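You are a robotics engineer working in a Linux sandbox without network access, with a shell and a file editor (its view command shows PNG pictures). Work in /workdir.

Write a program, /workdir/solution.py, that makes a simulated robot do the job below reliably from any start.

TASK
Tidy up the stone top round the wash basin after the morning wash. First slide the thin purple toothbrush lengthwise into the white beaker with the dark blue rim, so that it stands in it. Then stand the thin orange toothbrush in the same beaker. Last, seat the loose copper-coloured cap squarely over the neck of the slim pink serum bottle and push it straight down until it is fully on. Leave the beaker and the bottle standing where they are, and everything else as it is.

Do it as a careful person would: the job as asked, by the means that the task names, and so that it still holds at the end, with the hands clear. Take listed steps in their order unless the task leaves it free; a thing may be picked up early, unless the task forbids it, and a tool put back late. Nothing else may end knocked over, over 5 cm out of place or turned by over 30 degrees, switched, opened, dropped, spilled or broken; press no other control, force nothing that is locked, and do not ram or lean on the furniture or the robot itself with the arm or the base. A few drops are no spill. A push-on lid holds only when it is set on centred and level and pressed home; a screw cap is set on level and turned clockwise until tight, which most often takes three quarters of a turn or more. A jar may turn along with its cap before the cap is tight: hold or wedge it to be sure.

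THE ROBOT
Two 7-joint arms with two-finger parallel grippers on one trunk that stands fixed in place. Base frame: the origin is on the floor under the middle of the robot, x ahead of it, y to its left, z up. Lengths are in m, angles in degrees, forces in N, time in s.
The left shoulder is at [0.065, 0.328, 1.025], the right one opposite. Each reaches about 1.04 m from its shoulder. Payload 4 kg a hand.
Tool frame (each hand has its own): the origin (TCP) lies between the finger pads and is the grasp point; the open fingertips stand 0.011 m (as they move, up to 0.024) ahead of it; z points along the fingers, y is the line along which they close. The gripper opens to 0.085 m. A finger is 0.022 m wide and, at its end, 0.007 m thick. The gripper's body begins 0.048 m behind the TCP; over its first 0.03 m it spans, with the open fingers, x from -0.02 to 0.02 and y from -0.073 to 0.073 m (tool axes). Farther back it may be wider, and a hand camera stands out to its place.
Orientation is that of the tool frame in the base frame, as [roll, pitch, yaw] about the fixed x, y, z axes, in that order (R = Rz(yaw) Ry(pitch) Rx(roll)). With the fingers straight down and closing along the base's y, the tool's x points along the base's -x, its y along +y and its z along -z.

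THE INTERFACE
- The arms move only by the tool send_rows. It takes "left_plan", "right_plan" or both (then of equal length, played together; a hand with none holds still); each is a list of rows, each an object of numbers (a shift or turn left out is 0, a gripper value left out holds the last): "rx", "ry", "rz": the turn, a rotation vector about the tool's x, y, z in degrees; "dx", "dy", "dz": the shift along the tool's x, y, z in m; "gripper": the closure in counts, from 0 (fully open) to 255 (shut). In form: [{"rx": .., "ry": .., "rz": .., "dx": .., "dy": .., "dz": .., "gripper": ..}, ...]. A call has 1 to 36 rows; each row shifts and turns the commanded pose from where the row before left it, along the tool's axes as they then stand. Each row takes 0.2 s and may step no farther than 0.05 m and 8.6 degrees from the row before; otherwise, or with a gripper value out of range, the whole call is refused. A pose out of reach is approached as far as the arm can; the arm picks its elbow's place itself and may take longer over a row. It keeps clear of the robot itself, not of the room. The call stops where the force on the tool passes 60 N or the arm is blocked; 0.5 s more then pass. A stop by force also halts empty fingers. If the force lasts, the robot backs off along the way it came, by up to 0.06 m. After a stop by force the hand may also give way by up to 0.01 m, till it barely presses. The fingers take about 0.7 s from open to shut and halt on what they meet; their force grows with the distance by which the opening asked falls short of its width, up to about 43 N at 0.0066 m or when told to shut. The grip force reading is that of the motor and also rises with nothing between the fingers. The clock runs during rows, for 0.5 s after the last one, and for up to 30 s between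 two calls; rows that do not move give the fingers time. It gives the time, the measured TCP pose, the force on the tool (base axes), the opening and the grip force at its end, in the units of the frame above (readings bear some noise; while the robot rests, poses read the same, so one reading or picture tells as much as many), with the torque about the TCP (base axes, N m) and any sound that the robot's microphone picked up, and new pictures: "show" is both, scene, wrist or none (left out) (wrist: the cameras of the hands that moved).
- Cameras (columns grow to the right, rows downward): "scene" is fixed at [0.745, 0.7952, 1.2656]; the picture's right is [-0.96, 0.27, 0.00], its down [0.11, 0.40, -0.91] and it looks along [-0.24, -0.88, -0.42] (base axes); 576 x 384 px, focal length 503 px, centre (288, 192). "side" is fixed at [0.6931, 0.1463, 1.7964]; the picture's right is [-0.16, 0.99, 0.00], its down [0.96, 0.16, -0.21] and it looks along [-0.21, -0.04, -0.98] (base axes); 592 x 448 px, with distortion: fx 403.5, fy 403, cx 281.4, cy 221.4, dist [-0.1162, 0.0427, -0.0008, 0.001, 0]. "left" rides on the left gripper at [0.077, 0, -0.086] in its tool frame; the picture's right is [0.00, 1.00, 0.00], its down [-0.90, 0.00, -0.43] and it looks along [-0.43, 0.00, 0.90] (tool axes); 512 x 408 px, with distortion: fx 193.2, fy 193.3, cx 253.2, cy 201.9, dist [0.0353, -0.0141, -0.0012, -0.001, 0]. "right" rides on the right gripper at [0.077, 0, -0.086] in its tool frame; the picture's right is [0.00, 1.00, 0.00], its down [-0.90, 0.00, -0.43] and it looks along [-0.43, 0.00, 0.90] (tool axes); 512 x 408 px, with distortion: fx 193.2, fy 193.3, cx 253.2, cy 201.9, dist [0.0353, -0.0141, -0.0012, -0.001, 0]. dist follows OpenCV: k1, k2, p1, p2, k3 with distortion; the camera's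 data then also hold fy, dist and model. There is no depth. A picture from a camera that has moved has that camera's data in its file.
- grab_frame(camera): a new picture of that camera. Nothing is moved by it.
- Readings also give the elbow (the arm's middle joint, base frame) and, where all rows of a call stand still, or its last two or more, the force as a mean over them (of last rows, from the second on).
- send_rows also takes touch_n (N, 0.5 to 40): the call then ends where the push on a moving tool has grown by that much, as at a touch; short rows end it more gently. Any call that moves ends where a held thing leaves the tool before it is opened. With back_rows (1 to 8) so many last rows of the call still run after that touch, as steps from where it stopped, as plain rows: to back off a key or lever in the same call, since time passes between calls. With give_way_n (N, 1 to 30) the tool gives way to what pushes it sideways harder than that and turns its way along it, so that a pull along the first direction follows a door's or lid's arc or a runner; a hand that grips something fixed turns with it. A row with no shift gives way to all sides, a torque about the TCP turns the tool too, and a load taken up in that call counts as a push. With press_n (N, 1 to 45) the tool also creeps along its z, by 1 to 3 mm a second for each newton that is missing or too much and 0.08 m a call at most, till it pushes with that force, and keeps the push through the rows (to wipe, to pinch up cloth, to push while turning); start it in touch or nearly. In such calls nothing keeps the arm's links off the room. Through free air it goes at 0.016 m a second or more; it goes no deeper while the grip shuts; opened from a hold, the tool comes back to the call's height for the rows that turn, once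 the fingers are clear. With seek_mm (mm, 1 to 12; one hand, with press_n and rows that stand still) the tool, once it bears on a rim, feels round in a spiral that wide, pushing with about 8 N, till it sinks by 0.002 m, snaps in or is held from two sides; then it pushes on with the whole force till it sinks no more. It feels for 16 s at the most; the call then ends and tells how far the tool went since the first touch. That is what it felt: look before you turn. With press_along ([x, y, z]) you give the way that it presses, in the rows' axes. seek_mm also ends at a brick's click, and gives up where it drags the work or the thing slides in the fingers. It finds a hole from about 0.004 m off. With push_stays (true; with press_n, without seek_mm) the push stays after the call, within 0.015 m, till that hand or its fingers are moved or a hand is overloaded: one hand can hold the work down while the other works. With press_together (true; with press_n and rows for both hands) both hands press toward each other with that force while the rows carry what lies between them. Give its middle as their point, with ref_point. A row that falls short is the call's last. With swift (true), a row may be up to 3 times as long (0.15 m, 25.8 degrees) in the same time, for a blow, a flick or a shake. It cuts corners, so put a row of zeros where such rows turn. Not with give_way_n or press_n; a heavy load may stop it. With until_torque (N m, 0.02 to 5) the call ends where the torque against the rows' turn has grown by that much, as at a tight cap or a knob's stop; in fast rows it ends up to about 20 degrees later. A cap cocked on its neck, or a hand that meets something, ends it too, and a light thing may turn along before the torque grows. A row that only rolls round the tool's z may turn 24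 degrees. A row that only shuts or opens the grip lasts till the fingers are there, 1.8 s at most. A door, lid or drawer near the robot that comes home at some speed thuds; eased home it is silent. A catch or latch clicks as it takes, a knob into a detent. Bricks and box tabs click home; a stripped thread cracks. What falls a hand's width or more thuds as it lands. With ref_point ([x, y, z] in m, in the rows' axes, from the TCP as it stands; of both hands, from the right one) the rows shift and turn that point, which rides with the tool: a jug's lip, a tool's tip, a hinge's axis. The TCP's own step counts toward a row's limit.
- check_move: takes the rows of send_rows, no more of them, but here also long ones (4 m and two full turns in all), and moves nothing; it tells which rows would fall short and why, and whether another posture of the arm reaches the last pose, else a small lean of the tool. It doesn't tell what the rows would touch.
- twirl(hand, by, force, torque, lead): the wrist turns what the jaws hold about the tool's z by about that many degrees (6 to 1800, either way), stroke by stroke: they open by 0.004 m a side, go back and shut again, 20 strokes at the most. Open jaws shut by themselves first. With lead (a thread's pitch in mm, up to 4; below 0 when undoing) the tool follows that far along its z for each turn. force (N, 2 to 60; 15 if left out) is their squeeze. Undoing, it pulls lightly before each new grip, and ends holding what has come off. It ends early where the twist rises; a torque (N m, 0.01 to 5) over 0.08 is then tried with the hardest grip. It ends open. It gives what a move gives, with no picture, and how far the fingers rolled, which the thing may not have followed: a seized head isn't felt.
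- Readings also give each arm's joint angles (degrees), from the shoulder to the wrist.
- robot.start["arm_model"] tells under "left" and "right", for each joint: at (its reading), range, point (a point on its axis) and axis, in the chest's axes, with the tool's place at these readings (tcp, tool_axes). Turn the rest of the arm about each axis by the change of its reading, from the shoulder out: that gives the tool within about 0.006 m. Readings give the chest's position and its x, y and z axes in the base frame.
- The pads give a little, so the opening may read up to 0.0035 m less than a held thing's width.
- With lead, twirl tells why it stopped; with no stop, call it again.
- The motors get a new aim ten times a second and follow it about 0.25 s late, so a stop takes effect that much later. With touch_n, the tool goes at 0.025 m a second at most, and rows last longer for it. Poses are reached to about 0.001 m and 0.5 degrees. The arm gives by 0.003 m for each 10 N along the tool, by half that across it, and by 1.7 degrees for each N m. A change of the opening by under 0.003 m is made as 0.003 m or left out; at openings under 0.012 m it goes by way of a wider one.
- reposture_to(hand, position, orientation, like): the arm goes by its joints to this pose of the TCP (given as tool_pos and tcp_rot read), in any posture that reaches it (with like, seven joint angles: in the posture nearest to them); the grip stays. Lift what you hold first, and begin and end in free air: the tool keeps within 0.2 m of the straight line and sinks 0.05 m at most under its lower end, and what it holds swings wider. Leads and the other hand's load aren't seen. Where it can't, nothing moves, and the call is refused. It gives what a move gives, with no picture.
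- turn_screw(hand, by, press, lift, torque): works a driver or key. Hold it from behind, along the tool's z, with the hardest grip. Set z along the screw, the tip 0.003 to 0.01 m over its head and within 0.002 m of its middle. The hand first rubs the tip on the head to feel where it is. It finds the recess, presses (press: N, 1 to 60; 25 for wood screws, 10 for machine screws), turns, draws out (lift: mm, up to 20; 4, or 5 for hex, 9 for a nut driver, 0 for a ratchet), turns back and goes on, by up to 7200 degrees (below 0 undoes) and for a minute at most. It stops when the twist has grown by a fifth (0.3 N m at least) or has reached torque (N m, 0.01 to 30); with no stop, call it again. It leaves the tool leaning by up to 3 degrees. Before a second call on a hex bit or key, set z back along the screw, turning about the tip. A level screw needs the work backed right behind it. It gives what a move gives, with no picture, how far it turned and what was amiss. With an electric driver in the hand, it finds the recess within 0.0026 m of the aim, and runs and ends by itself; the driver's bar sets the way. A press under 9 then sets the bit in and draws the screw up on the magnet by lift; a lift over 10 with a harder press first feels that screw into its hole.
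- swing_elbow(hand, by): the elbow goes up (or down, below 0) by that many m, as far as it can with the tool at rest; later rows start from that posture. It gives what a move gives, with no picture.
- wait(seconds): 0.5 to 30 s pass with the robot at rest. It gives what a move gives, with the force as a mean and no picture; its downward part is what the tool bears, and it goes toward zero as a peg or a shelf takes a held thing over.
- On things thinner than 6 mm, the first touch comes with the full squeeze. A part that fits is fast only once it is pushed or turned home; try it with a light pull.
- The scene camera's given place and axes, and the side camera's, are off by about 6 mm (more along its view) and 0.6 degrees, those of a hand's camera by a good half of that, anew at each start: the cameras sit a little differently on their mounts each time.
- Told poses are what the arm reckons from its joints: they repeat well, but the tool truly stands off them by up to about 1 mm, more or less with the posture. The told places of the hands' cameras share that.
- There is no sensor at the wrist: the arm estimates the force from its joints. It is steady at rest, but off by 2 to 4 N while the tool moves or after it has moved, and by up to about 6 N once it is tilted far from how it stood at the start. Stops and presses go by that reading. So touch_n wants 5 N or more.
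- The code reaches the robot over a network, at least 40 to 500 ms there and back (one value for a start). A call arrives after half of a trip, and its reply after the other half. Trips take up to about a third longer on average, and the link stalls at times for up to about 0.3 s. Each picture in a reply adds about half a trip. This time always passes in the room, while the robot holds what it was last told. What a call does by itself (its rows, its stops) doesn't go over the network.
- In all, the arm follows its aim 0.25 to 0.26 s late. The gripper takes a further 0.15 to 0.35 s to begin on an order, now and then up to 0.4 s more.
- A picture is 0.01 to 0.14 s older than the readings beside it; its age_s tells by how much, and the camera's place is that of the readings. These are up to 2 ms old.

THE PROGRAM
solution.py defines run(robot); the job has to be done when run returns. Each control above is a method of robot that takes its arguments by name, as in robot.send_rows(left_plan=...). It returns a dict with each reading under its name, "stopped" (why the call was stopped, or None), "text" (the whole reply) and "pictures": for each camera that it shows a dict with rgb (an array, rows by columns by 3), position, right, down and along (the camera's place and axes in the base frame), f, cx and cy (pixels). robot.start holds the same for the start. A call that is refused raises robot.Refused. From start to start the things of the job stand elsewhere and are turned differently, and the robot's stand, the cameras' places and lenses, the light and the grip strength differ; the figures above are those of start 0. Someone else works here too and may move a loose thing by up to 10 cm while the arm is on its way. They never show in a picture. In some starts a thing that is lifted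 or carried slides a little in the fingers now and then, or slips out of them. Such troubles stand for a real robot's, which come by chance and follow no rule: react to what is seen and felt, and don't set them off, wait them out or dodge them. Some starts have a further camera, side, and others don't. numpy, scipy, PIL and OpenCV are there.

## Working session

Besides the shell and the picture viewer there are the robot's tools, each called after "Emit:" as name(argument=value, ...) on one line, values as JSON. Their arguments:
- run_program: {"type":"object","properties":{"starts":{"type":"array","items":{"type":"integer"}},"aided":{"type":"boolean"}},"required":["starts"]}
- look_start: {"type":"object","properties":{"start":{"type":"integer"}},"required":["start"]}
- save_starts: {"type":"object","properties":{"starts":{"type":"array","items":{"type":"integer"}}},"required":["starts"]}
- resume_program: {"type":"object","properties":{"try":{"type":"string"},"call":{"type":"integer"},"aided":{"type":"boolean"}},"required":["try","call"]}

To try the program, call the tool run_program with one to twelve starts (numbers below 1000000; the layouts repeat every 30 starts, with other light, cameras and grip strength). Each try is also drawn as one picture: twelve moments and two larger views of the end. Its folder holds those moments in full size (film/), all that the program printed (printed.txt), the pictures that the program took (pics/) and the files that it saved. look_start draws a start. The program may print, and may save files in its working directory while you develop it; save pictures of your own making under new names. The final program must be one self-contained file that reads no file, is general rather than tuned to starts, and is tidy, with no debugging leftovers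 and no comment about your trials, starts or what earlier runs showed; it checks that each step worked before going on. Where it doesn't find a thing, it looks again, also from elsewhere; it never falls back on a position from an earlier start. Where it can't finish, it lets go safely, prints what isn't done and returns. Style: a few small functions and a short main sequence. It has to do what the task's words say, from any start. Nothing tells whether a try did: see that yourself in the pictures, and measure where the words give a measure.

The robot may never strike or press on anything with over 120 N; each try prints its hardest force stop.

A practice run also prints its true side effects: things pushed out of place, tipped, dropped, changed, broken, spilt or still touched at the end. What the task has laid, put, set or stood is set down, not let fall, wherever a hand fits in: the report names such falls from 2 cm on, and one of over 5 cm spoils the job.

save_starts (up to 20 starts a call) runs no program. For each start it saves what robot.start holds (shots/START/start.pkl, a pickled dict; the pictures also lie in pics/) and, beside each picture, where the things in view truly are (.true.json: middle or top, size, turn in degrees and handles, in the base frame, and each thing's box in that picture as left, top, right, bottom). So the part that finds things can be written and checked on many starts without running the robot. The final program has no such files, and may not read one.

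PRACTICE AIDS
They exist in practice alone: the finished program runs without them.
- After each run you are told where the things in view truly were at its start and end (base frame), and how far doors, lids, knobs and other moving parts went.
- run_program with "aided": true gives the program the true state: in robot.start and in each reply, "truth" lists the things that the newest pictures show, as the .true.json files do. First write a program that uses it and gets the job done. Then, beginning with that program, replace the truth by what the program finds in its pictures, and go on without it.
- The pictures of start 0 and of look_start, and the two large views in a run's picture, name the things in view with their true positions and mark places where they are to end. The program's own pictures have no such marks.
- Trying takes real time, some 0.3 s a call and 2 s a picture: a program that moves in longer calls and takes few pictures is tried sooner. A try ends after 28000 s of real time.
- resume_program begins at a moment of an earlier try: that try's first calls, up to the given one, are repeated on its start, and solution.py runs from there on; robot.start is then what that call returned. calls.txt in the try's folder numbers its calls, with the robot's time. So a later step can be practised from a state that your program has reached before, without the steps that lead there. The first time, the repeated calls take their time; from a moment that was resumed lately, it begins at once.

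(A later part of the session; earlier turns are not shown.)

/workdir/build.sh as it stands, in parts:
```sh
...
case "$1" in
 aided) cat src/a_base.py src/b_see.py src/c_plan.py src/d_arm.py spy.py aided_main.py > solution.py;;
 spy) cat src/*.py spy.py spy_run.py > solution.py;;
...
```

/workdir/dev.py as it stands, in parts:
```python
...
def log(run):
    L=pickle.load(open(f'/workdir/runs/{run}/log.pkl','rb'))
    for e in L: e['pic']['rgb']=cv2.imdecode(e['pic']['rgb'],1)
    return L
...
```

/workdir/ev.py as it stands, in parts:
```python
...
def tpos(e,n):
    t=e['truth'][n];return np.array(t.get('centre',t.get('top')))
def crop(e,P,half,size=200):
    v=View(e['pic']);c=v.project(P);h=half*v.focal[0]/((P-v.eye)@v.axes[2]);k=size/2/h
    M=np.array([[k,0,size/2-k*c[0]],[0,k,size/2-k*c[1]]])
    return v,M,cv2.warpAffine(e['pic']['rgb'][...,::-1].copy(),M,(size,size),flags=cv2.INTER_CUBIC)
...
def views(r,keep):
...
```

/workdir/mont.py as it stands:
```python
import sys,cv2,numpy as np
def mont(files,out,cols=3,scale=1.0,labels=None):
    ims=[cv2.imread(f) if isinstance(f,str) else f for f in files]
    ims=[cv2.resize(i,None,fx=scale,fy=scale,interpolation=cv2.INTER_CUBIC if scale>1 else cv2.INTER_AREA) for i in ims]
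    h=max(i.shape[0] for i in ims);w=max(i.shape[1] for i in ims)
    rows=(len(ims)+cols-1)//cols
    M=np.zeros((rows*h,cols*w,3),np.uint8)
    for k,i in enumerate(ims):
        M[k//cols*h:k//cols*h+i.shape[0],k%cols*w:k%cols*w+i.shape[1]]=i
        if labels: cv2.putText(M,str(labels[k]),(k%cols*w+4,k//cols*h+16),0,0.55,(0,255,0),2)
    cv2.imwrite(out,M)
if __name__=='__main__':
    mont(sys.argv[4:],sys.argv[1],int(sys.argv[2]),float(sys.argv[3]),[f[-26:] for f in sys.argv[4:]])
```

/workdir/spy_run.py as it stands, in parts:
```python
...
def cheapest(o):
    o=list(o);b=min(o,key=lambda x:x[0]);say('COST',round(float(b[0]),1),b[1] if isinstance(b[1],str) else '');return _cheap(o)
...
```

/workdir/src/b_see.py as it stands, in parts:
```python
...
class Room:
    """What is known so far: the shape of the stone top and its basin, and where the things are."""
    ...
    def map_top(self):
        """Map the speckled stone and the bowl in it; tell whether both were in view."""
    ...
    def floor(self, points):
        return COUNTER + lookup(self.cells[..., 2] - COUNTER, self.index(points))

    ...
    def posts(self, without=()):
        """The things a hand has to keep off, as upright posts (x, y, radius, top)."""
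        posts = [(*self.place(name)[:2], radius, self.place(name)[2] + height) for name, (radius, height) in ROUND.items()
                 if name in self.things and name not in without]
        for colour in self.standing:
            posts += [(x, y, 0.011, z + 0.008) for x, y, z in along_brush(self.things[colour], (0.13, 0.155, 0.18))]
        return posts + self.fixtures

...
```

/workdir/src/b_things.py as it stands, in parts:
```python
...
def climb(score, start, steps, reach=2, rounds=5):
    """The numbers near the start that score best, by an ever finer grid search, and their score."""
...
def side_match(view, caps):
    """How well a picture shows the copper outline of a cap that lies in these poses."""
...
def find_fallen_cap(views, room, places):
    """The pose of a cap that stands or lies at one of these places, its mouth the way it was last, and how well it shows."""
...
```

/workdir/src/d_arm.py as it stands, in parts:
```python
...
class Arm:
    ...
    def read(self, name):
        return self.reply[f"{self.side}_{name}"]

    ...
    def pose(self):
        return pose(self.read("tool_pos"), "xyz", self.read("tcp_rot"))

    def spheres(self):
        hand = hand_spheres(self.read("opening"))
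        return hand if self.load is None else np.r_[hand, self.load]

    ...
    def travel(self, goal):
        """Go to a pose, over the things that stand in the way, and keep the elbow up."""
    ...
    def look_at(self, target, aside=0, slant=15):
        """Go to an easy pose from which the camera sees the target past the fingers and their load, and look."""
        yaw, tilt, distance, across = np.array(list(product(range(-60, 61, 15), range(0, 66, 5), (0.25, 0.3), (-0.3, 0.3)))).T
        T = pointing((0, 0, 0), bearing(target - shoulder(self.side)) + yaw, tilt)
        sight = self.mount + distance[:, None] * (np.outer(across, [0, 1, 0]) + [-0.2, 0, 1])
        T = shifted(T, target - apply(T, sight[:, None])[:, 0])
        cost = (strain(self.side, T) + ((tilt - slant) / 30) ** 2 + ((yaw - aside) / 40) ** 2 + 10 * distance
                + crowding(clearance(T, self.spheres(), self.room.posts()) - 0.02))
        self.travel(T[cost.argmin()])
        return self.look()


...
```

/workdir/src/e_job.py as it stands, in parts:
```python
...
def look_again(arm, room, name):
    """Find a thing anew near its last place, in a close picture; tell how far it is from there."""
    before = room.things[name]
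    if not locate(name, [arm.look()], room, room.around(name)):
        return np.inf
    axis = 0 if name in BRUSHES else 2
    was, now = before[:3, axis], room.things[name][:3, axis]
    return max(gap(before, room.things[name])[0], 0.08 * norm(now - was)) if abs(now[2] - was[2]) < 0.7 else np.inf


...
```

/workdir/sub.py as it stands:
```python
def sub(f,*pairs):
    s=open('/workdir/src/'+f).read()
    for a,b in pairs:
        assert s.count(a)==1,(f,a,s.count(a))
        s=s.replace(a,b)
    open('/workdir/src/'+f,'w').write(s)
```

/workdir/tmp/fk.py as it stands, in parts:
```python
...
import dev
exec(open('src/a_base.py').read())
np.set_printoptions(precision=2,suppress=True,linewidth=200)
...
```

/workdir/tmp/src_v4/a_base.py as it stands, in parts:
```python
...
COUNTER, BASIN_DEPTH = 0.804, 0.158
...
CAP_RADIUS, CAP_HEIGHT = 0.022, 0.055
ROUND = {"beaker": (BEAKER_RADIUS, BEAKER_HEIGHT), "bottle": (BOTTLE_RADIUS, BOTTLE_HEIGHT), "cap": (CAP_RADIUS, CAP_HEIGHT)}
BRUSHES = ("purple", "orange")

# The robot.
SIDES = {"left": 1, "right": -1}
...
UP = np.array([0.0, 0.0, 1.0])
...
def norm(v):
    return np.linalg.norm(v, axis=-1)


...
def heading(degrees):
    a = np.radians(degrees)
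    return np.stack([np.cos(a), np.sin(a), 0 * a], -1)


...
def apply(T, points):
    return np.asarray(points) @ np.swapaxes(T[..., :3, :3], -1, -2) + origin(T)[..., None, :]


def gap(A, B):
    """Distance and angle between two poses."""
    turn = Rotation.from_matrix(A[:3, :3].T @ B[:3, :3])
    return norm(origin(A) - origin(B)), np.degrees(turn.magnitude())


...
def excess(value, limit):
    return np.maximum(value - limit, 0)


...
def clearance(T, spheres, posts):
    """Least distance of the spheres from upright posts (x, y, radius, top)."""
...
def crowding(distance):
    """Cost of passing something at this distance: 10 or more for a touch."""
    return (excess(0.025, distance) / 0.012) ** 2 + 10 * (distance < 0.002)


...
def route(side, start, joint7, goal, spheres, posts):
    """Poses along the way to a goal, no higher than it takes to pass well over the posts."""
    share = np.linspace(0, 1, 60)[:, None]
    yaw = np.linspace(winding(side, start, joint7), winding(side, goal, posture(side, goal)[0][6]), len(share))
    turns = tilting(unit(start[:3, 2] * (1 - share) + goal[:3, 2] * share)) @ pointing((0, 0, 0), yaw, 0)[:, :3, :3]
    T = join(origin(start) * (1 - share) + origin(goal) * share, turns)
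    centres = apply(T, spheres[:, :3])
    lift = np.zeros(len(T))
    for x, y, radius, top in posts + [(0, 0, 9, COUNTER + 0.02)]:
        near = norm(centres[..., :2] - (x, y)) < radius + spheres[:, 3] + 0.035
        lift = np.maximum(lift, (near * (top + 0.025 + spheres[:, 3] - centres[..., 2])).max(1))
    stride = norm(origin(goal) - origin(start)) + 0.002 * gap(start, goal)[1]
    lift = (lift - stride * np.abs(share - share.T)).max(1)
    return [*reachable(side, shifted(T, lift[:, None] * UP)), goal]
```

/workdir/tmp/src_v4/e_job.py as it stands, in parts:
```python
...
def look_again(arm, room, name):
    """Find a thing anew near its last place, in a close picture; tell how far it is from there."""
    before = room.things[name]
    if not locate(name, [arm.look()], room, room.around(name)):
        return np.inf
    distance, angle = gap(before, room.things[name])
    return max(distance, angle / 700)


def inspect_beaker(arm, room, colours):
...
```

```bash
cd /workdir; for s in 7 2 24 19; do echo == $s; grep -E "FALLEN|STATE|LOCATE cap|SETBACK|PICKED|COST|CHANGE cap|stopped" runs/024_start$s/trace.txt | grep -v "TOUCH"| sed -n '/SETBACK/,$p' | grep -v "^FALLEN.*\[\[[-0-9.]*\]\]" | grep -v "LOCATE cap 1 True" | head -20 | cut -c1-180; done
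```

```text
== 7
SETBACK seat_cap dev drop
FALLEN [0.63 0.78 0.  ] mouth [[-0.15, -0.01, 0.01, 0.02, -0.01]] true -40.0 90
LOCATE cap 5 True q 0.7 [0.668 0.108 0.826] [-15.8 -17.9]
FALLEN [0.62 0.78 0.  ] mouth [[-0.1, -0.0, 0.04, 0.03, 0.0, -0.15, -0.14]] true -40.0 90
LOCATE cap 7 True q 0.68 [0.668 0.107 0.826] [-16.1 -18.8]
STATE [-0.62 -0.78 -0.  ] true -40.0 90
COST 0.4 right
PICKED cap right relay
COST 1.3 right
  #62 174.1 send_ r [0.6854, -0.4266, 0.9003] F[-2.7, -1.4, 3.3] op0.0644 q[-64, 68, -74, 95, 52, 24, 22] stopped in row 10 (right hand): the arm was blocked (forearm on something 
SETBACK pick_up stopped in row 10 (right hand): the arm was blocked (forearm on something outside); the commanded pose is now the measured one
FALLEN [0. 0. 1.] mouth [[0.08, -0.06, 0.13, -0.18, -0.04]] true -20.0 0
LOCATE cap 5 True q 0.6 [ 0.694 -0.435  0.804] [2.2 2.3]
FALLEN [0. 0. 1.] mouth [[0.08, -0.06, 0.12, -0.18, -0.04, -0.03, 0.1]] true -20.0 0
LOCATE cap 7 True q 0.62 [ 0.694 -0.435  0.804] [1.8 2. ]
STATE [0. 0. 1.] true -20.0 0
COST 1.3 right
PICKED cap right None
SETBACK seat_cap dev drop
FALLEN [0. 0. 1.] mouth [[-0.24, -0.01, -0.24, 0.15, -0.23]] true -36.0 104
== 2
SETBACK seat_cap dev drop
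FALLEN [0.72 0.69 0.  ] mouth [[0.0, 0.0, 0.0, 0.0, 0.0]] true -46.0 90
LOCATE cap 5 True q 0.72 [0.314 0.671 0.826] [-20.3 -14.4]
FALLEN [0.71 0.7  0.  ] mouth [[0.0, 0.0, 0.0, 0.0, 0.0, 0.0, 0.0]] true -46.0 90
LOCATE cap 7 True q 0.72 [0.314 0.67  0.826] [-19.9 -15. ]
STATE [0.71 0.7  0.  ] true -46.0 90
COST 1.5 left
PICKED cap left relay
COST 0.4 left
PICKED cap left None
SETBACK seat_cap dev drop
FALLEN [0. 0. 1.] mouth [[0.0, -0.54, -0.55, 0.0, -0.53]] true -131.0 162
LOCATE cap 5 True q 0.55 [0.68  0.468 0.646] [26.7 22.2]
  #76 210.4 send_ l [0.5036, 0.4426, 0.8259] F[-0.7, -1.9, 1.5] op0.0788 q[111, -54, 154, 140, 53, -46, 25] stopped in row 19 (left hand): the force on the tool passed its limit at
SETBACK inspect_fallen_cap stopped in row 19 (left hand): the force on the tool passed its limit at 99 N (the readings are from after the stop); the commanded pose is now the measu
FALLEN [0. 0. 1.] mouth [[-0.54, -0.53, -0.54, 0.0, -0.51]] true -143.0 180
LOCATE cap 5 True q 0.53 [0.679 0.468 0.646] [-0.8  2.7]
SETBACK inspect_fallen_cap the arm fell short
FALLEN [0. 0. 1.] mouth [[0.0, -0.53, -0.54, 0.0, -0.52]] true -143.0 180
LOCATE cap 5 True q 0.55 [0.68  0.468 0.646] [-0.3  2.7]
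== 24
SETBACK seat_cap dev drop
FALLEN [0.25 0.97 0.  ] mouth [[-0.05, 0.0, -0.09, -0.03, 0.0]] true -18.0 90
LOCATE cap 5 True q 0.66 [ 0.707 -0.436  0.826] [ -2.1 -27.6]
FALLEN [0.27 0.96 0.  ] mouth [[-0.05, -0.0, -0.09, -0.03, 0.0, -0.23, -0.18]] true -18.0 90
LOCATE cap 7 True q 0.68 [ 0.705 -0.435  0.826] [ -4.3 -27. ]
STATE [-0.27 -0.96 -0.  ] true -18.0 90
COST 33.8 right
SETBACK pick_up no hand gets there
FALLEN [-0.32 -0.95 -0.  ] mouth [[0.08, -0.0, 0.08, 0.06, -0.0]] true -18.0 90
LOCATE cap 5 True q 0.67 [ 0.723 -0.383  0.826] [13.7 25.3]
FALLEN [-0.28 -0.96 -0.  ] mouth [[0.08, -0.0, 0.11, 0.06, -0.0, 0.21, 0.26]] true -18.0 90
LOCATE cap 7 True q 0.67 [ 0.72  -0.382  0.826] [10.8 26.4]
STATE [-0.28 -0.96 -0.  ] true -18.0 90
COST 33.3 right
SETBACK pick_up no hand gets there
FALLEN [-0.3  -0.95 -0.  ] mouth [[0.09, 0.0, 0.09, 0.02, 0.0]] true -18.0 90
LOCATE cap 5 True q 0.67 [ 0.723 -0.383  0.826] [13.5 25.2]
FALLEN [-0.26 -0.97 -0.  ] mouth [[0.09, 0.0, 0.1, 0.04, 0.0, 0.27, 0.27]] true -18.0 90
LOCATE cap 7 True q 0.66 [ 0.719 -0.382  0.826] [10.4 26.3]
STATE [-0.26 -0.97 -0.  ] true -18.0 90
== 19
SETBACK seat_cap the arm fell short
SETBACK let_go the arm fell short
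FALLEN [0. 0. 1.] mouth [[0.07, 0.1, 0.07, -0.0, 0.07]] true -92.0 0
LOCATE cap 5 True q 0.58 [0.651 0.254 0.804] [ 1.8 -0.5]
FALLEN [0. 0. 1.] mouth [[0.07, 0.12, 0.07, 0.03, 0.09, 0.02, 0.38]] true -92.0 0
LOCATE cap 7 True q 0.57 [0.65  0.254 0.804] [ 1.  -0.5]
STATE [0. 0. 1.] true -92.0 0
COST 0.1 left
PICKED cap left None
SETBACK seat_cap dev drop
FALLEN [-0.17  0.99  0.  ] mouth [[-0.13, 0.06, 0.31, 0.2, 0.02]] true 9.0 90
LOCATE cap 5 True q 0.67 [0.575 0.136 0.826] [  6.  -26.1]
FALLEN [-0.15  0.99  0.  ] mouth [[-0.13, 0.06, 0.32, 0.2, 0.02, 0.01, 0.03]] true 9.0 90
LOCATE cap 7 True q 0.65 [0.574 0.135 0.826] [  5.1 -27.4]
STATE [-0.15  0.99  0.  ] true 9.0 90
COST 1.6 left
PICKED cap left relay
COST 0.0 left
PICKED cap left None
COST 0.0 
```

```bash
cd /workdir; grep -E "^  #(5[2-9]|6[0-4]) " runs/024_start7/trace.txt | cut -c1-120; echo; grep -B5 -m2 "fell short" runs/024_start19/trace.txt | cut -c1-120; grep "LOCATE cap" runs/024_start7/trace.txt | tail -3; python3 - <<'E'
exec(open('ev.py').read())
out=[]
for r in ('024_start7','024_start2'):
    S=[e for e in dev.log(r) if e['tag'].startswith('survey')][-5:]
    print(S[-1]['truth']['cap'])
    out+=[crop(e,tpos(e,'cap'),0.09,220)[2] for e in S]
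mont(out,'tmp/a.png',5,1)
E
```

```text
  #52 144.4 send_ r [0.6906, -0.4321, 0.9] F[-1.0, -0.5, 0.2] op0.0436 q[20, 64, 14, 55, 45, 81, 62]  
  #53 146.0 send_ r [0.6926, -0.4313, 0.8599] F[-2.4, -1.0, -0.3] op0.0436 q[20, 68, 14, 55, 45, 79, 59]  
  #54 148.9 send_ r [0.6919, -0.4316, 0.832] F[-1.1, -1.2, 2.4] op0.0436 q[20, 70, 14, 55, 44, 78, 57]  
  #55 150.5 send_ r [0.6923, -0.4324, 0.8322] F[-1.6, -1.6, 3.2] op0.0677 q[20, 70, 14, 54, 44, 78, 57]  
  #56 152.3 send_ r [0.6911, -0.4322, 0.9023] F[-1.6, -2.1, 0.2] op0.0677 q[20, 64, 14, 55, 45, 81, 62]  
  #57 153.9 send_ r [0.6911, -0.4322, 0.9021] F[-1.4, -2.1, 0.2] op0.0644 q[20, 64, 14, 55, 45, 81, 62]  
  #58 157.2 send_ r [0.6909, -0.4319, 1.1337] F[-1.7, -2.0, 0.4] op0.0644 q[19, 53, 16, 34, 46, 100, 87]  
  #59 166.7 repos r [0.6921, -0.4368, 1.134] F[-0.7, 0.2, 3.9] op0.0644 q[-8, 20, 2, 123, 1, -49, -1]  
  #60 169.8 send_ r [0.6925, -0.4369, 0.9166] F[-1.5, -0.8, 4.0] op0.0644 q[-8, 33, 1, 113, 1, -16, -2]  
  #62 174.1 send_ r [0.6854, -0.4266, 0.9003] F[-2.7, -1.4, 3.3] op0.0644 q[-64, 68, -74, 95, 52, 24, 22] stopped in row
  #63 177.4 send_ r [0.6852, -0.426, 1.1338] F[-2.5, 0.9, 0.5] op0.0644 q[-64, 54, -92, 76, 37, 53, 24]  
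  #64 182.5 repos r [0.5403, -0.2769, 1.134] F[0.1, -0.7, 0.6] op0.0644 q[6, 24, 0, 59, 0, 96, 0]  

  #15 47.2 send_ l [0.6587, 0.2509, 0.848] F[-0.2, 3.1, -0.5] op0.0432 q[0, 38, -11, 98, 17, 19, -12]  
CHANGE cap [ 0.    -0.001  0.069] yaw -90.0 -90.0 tilt 0 t 47.2 49.0 pick_up:cap
  #16 49.0 send_ l [0.6586, 0.2507, 0.9171] F[1.0, 1.4, -2.3] op0.0432 q[-3, 32, -15, 94, 14, 29, -9]  
PICKED cap left None
  #17 52.4 send_ l [0.6948, 0.2636, 0.9446] F[-5.7, 5.4, 25.9] op0.0429 q[12, 34, -3, 87, 33, 37, -31]  
SETBACK seat_cap the arm fell short
  #18 55.5 send_ l [0.6558, 0.2528, 0.8965] F[0.2, 3.1, 0.5] op0.0429 q[-3, 34, -15, 94, 15, 29, -10]  
SETBACK let_go the arm fell short
LOCATE cap 5 False q 0.34  
LOCATE cap 5 False q 0.35  
LOCATE cap 5 False q 0.34  
{'name': 'serum cap', 'centre': [0.734, -0.239, 0.676], 'size': [0.044, 0.044, 0.055], 'yaw': -36.0, 'tilt': 104, 'foot_top_z': [0.64, 0.711], 't': 274.7}
{'name': 'serum cap', 'centre': [0.68, 0.465, 0.674], 'size': [0.044, 0.044, 0.055], 'yaw': -143.0, 'tilt': 180, 'foot_top_z': [0.647, 0.702], 't': 503.8}
```

View /workdir/tmp/a.png

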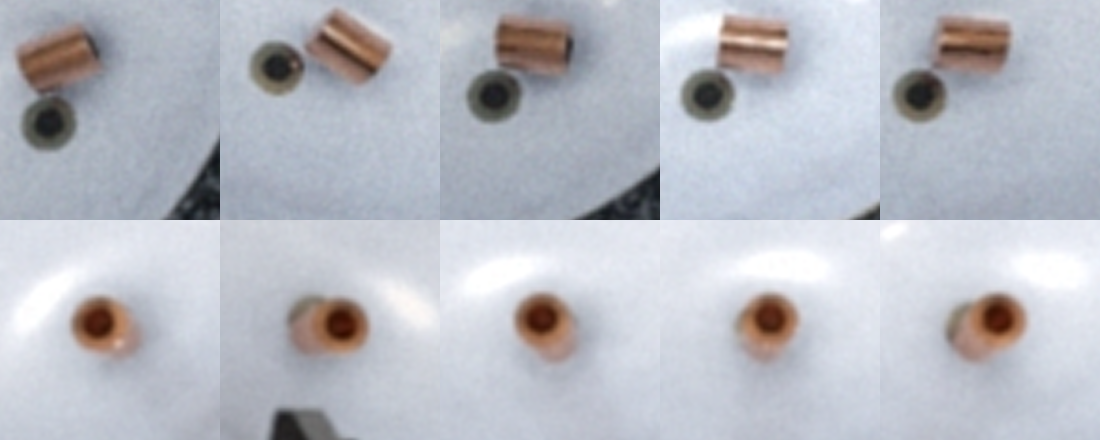

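```bash
cd /workdir; python3 - <<'E'
from sub import sub
sub('e_job.py',
('''    axis = 0 if name in BRUSHES else 2
    was, now = before[:3, axis], room.things[name][:3, axis]
    return max(gap(before, room.things[name])[0], 0.08 * norm(now - was)) if abs(now[2] - was[2]) < 0.7 else np.inf
''','''    distance, angle = gap(before, room.things[name])
    toppled = abs(before[2, 2] - room.things[name][2, 2]) > 0.7
    return np.inf if toppled else max(distance, angle / 700)
'''))
sub('d_arm.py',
('''range(0, 66, 5), (0.25, 0.3), (-0.3, 0.3)''','''range(0, 66, 5), (0.25, 0.3, 0.38), (-0.3, 0.3)'''),
('''                + crowding(clearance(T, self.spheres(), self.room.posts()) - 0.02))
        self.travel(T[cost.argmin()])
''','''                + crowding(clearance(T, self.spheres(), self.room.posts() + [TOP_POST]) - 0.02))
        self.travel(cheapest(zip(cost, T))[0])
'''))
sub('a_base.py',('''posts + [(0, 0, 9, COUNTER + 0.02)]:''','''posts + [TOP_POST]:'''),
('''BRUSHES = ("purple", "orange")
''','''BRUSHES = ("purple", "orange")
TOP_POST = (0, 0, 9, COUNTER + 0.02)  # the whole top with what lies on it, as a post (x, y, radius, top)
'''))
E
cat > tmp/c3.py <<'E'
exec(open('ev.py').read())
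np.set_printoptions(precision=2)
for r in ('024_start7','024_start2'):
    L=dev.log(r);V=views(r,lambda e:e['tag'].startswith('survey'))
    room=Room({e['cam']:e['pic'] for e in L[:4]});room.views+=[v for e,v in V][:8];room.map_top()
    S=V[-5:];e=S[-1][0];P=tpos(e,'cap');vs=[v for e,v in S]
    f,q=find_fallen_cap(vs,room,room.top);print(r,q,apply(f,[[0,0,.0275]])[0]*1000,P*1000,f[:3,2],room.floor(P))
    def poses(n): return pose(n[...,:3],'ZY',n[...,3:])@pose(-CAP_HEIGHT/2*UP)
    n,t=climb(lambda n:norm(np.stack([excess(side_match(v,poses(n)),0) for v in vs],-1)),[*P,54,90],[.004,.004,.004,10,10],rounds=3)
    print(n[:3]*1000,n[3:],[round(float(side_match(v,poses(n[None]))[0]),2) for v in vs])
    if r[-1]=='7': mont([np.uint8(255*cv2.merge([cv2.warpAffine(v.layers['copper'],crop(e,P,0.09,220)[1],(220,220))]*3)) for e,v in S],'tmp/a.png',5,1)
E
python3 tmp/c3.py
```

```text
024_start7 0.33914733 [ 782.5  -239.    676.29] [ 734. -239.  676.] [0. 0. 1.] 0.6525918086967324
[ 737. -236.  680.] [76.5 77.5] [0.04, -0.05, -0.0, -0.0, -0.01]
024_start2 0.55887276 [679.5  467.75 673.92] [680. 465. 674.] [0. 0. 1.] 0.6465131279224116
[677. 457. 682.] [66.5 97.5] [0.28, 0.28, 0.26, 0.31, 0.25]
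```

View /workdir/tmp/a.png

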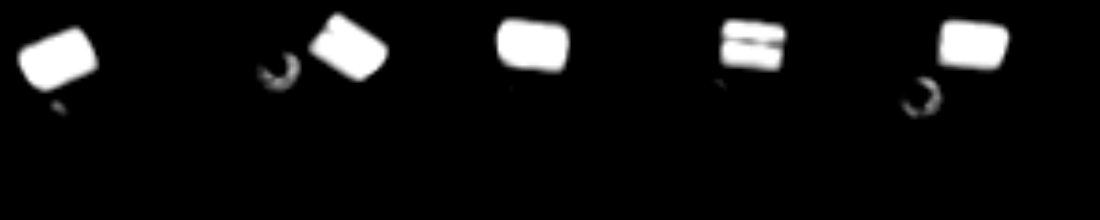

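```bash
cd /workdir; sed -i 's/\[\*P,54,90\]/[0.7825,-0.239,0.68,0,90]/; s/rounds=3)/rounds=3,reach=4)/; s/\[.004,.004,.004,10,10\]/[.004,.004,.006,22,8]/; s/(.024_start7.,.024_start2.)/("024_start7",)/' tmp/c3.py; cat >> tmp/c3.py <<'E'
print(room.floor(n[:3]),[round(float(room.floor(n[:3]+k*heading(n[3]))),3) for k in (-.027,.027)])
for z in (.665,.67,.675,.68,.685,.69,.695):
    m,t=climb(lambda n:norm(np.stack([excess(side_match(v,poses(n)),0) for v in vs],-1)),[*n[:2],z,n[3],90],[.004,.004,0,8,0],rounds=3);print(z,m[:2]*1000,[round(float(side_match(v,poses(m[None]))[0]),2) for v in vs])
E
python3 tmp/c3.py
```

```text
024_start7 0.33914733 [ 782.5  -239.    676.29] [ 734. -239.  676.] [0. 0. 1.] 0.6525918086967324
[ 800.5 -242.   657.5] [71.5 78. ] [0.48, 0.29, 0.46, 0.26, 0.25]
0.6511016826987807 [0.655, 0.65]
0.665 [ 797.5 -243. ] [0.37, 0.27, 0.32, 0.28, 0.24]
0.67 [ 794.5 -240. ] [0.33, 0.28, 0.31, 0.25, 0.23]
0.675 [ 789.5 -238. ] [0.26, 0.28, 0.29, 0.27, 0.27]
0.68 [ 792.5 -238. ] [0.28, 0.26, 0.28, 0.24, 0.25]
0.685 [ 792.5 -240. ] [0.29, 0.23, 0.28, 0.23, 0.19]
0.69 [ 789.5 -243. ] [0.27, 0.23, 0.26, 0.24, 0.25]
0.695 [ 787.5 -242. ] [0.27, 0.24, 0.27, 0.22, 0.25]
```

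```bash
cd /workdir; cat >> tmp/c3.py <<'E'
for v in vs:
    m,t=climb(lambda n:side_match(v,poses(n)),[.8,-.23,.675,90,90],[.004,.004,0,8,0],rounds=3,reach=8);print(m[:2]*1000,m[3],round(t,2))
print([e['t'] for e,v in S])
E
python3 tmp/c3.py | tail -6
```

```text
[ 792. -245.] 88.0 0.35
[ 790. -240.] 50.0 0.31
[ 791. -244.] 82.0 0.31
[ 787. -241.] 66.0 0.3
[ 791. -240.] 46.0 0.29
[456.7, 460.8, 464.8, 467.9, 471.0]
```

```bash
cd /workdir && ls && wc -l src/*.py && cat build.sh
```

```text
__pycache__
aided_main.py
build.sh
cstat.py
dev.py
drop.py
dropcap.py
ev.py
exp1.py
exp2.py
exp_main.py
fail_in.py
hops.sh
lib.py
mont.py
pics
rep.sh
runs
shots
solution.py
spy.py
spy_run.py
src
start0
sub.py
summ.py
t1.py
t2.py
tmp
  211 src/a_base.py
  153 src/b_see.py
  222 src/b_things.py
  153 src/c_plan.py
  142 src/d_arm.py
  274 src/e_job.py
 1155 total
#!/bin/sh
# usage: build.sh [aided|spy|final]
cd /workdir
case "$1" in
 aided) cat src/a_base.py src/b_see.py src/c_plan.py src/d_arm.py spy.py aided_main.py > solution.py;;
 spy) cat src/*.py spy.py spy_run.py > solution.py;;
 *) cat src/*.py > solution.py;;
esac
python3 -m py_compile solution.py && wc -l solution.py
```

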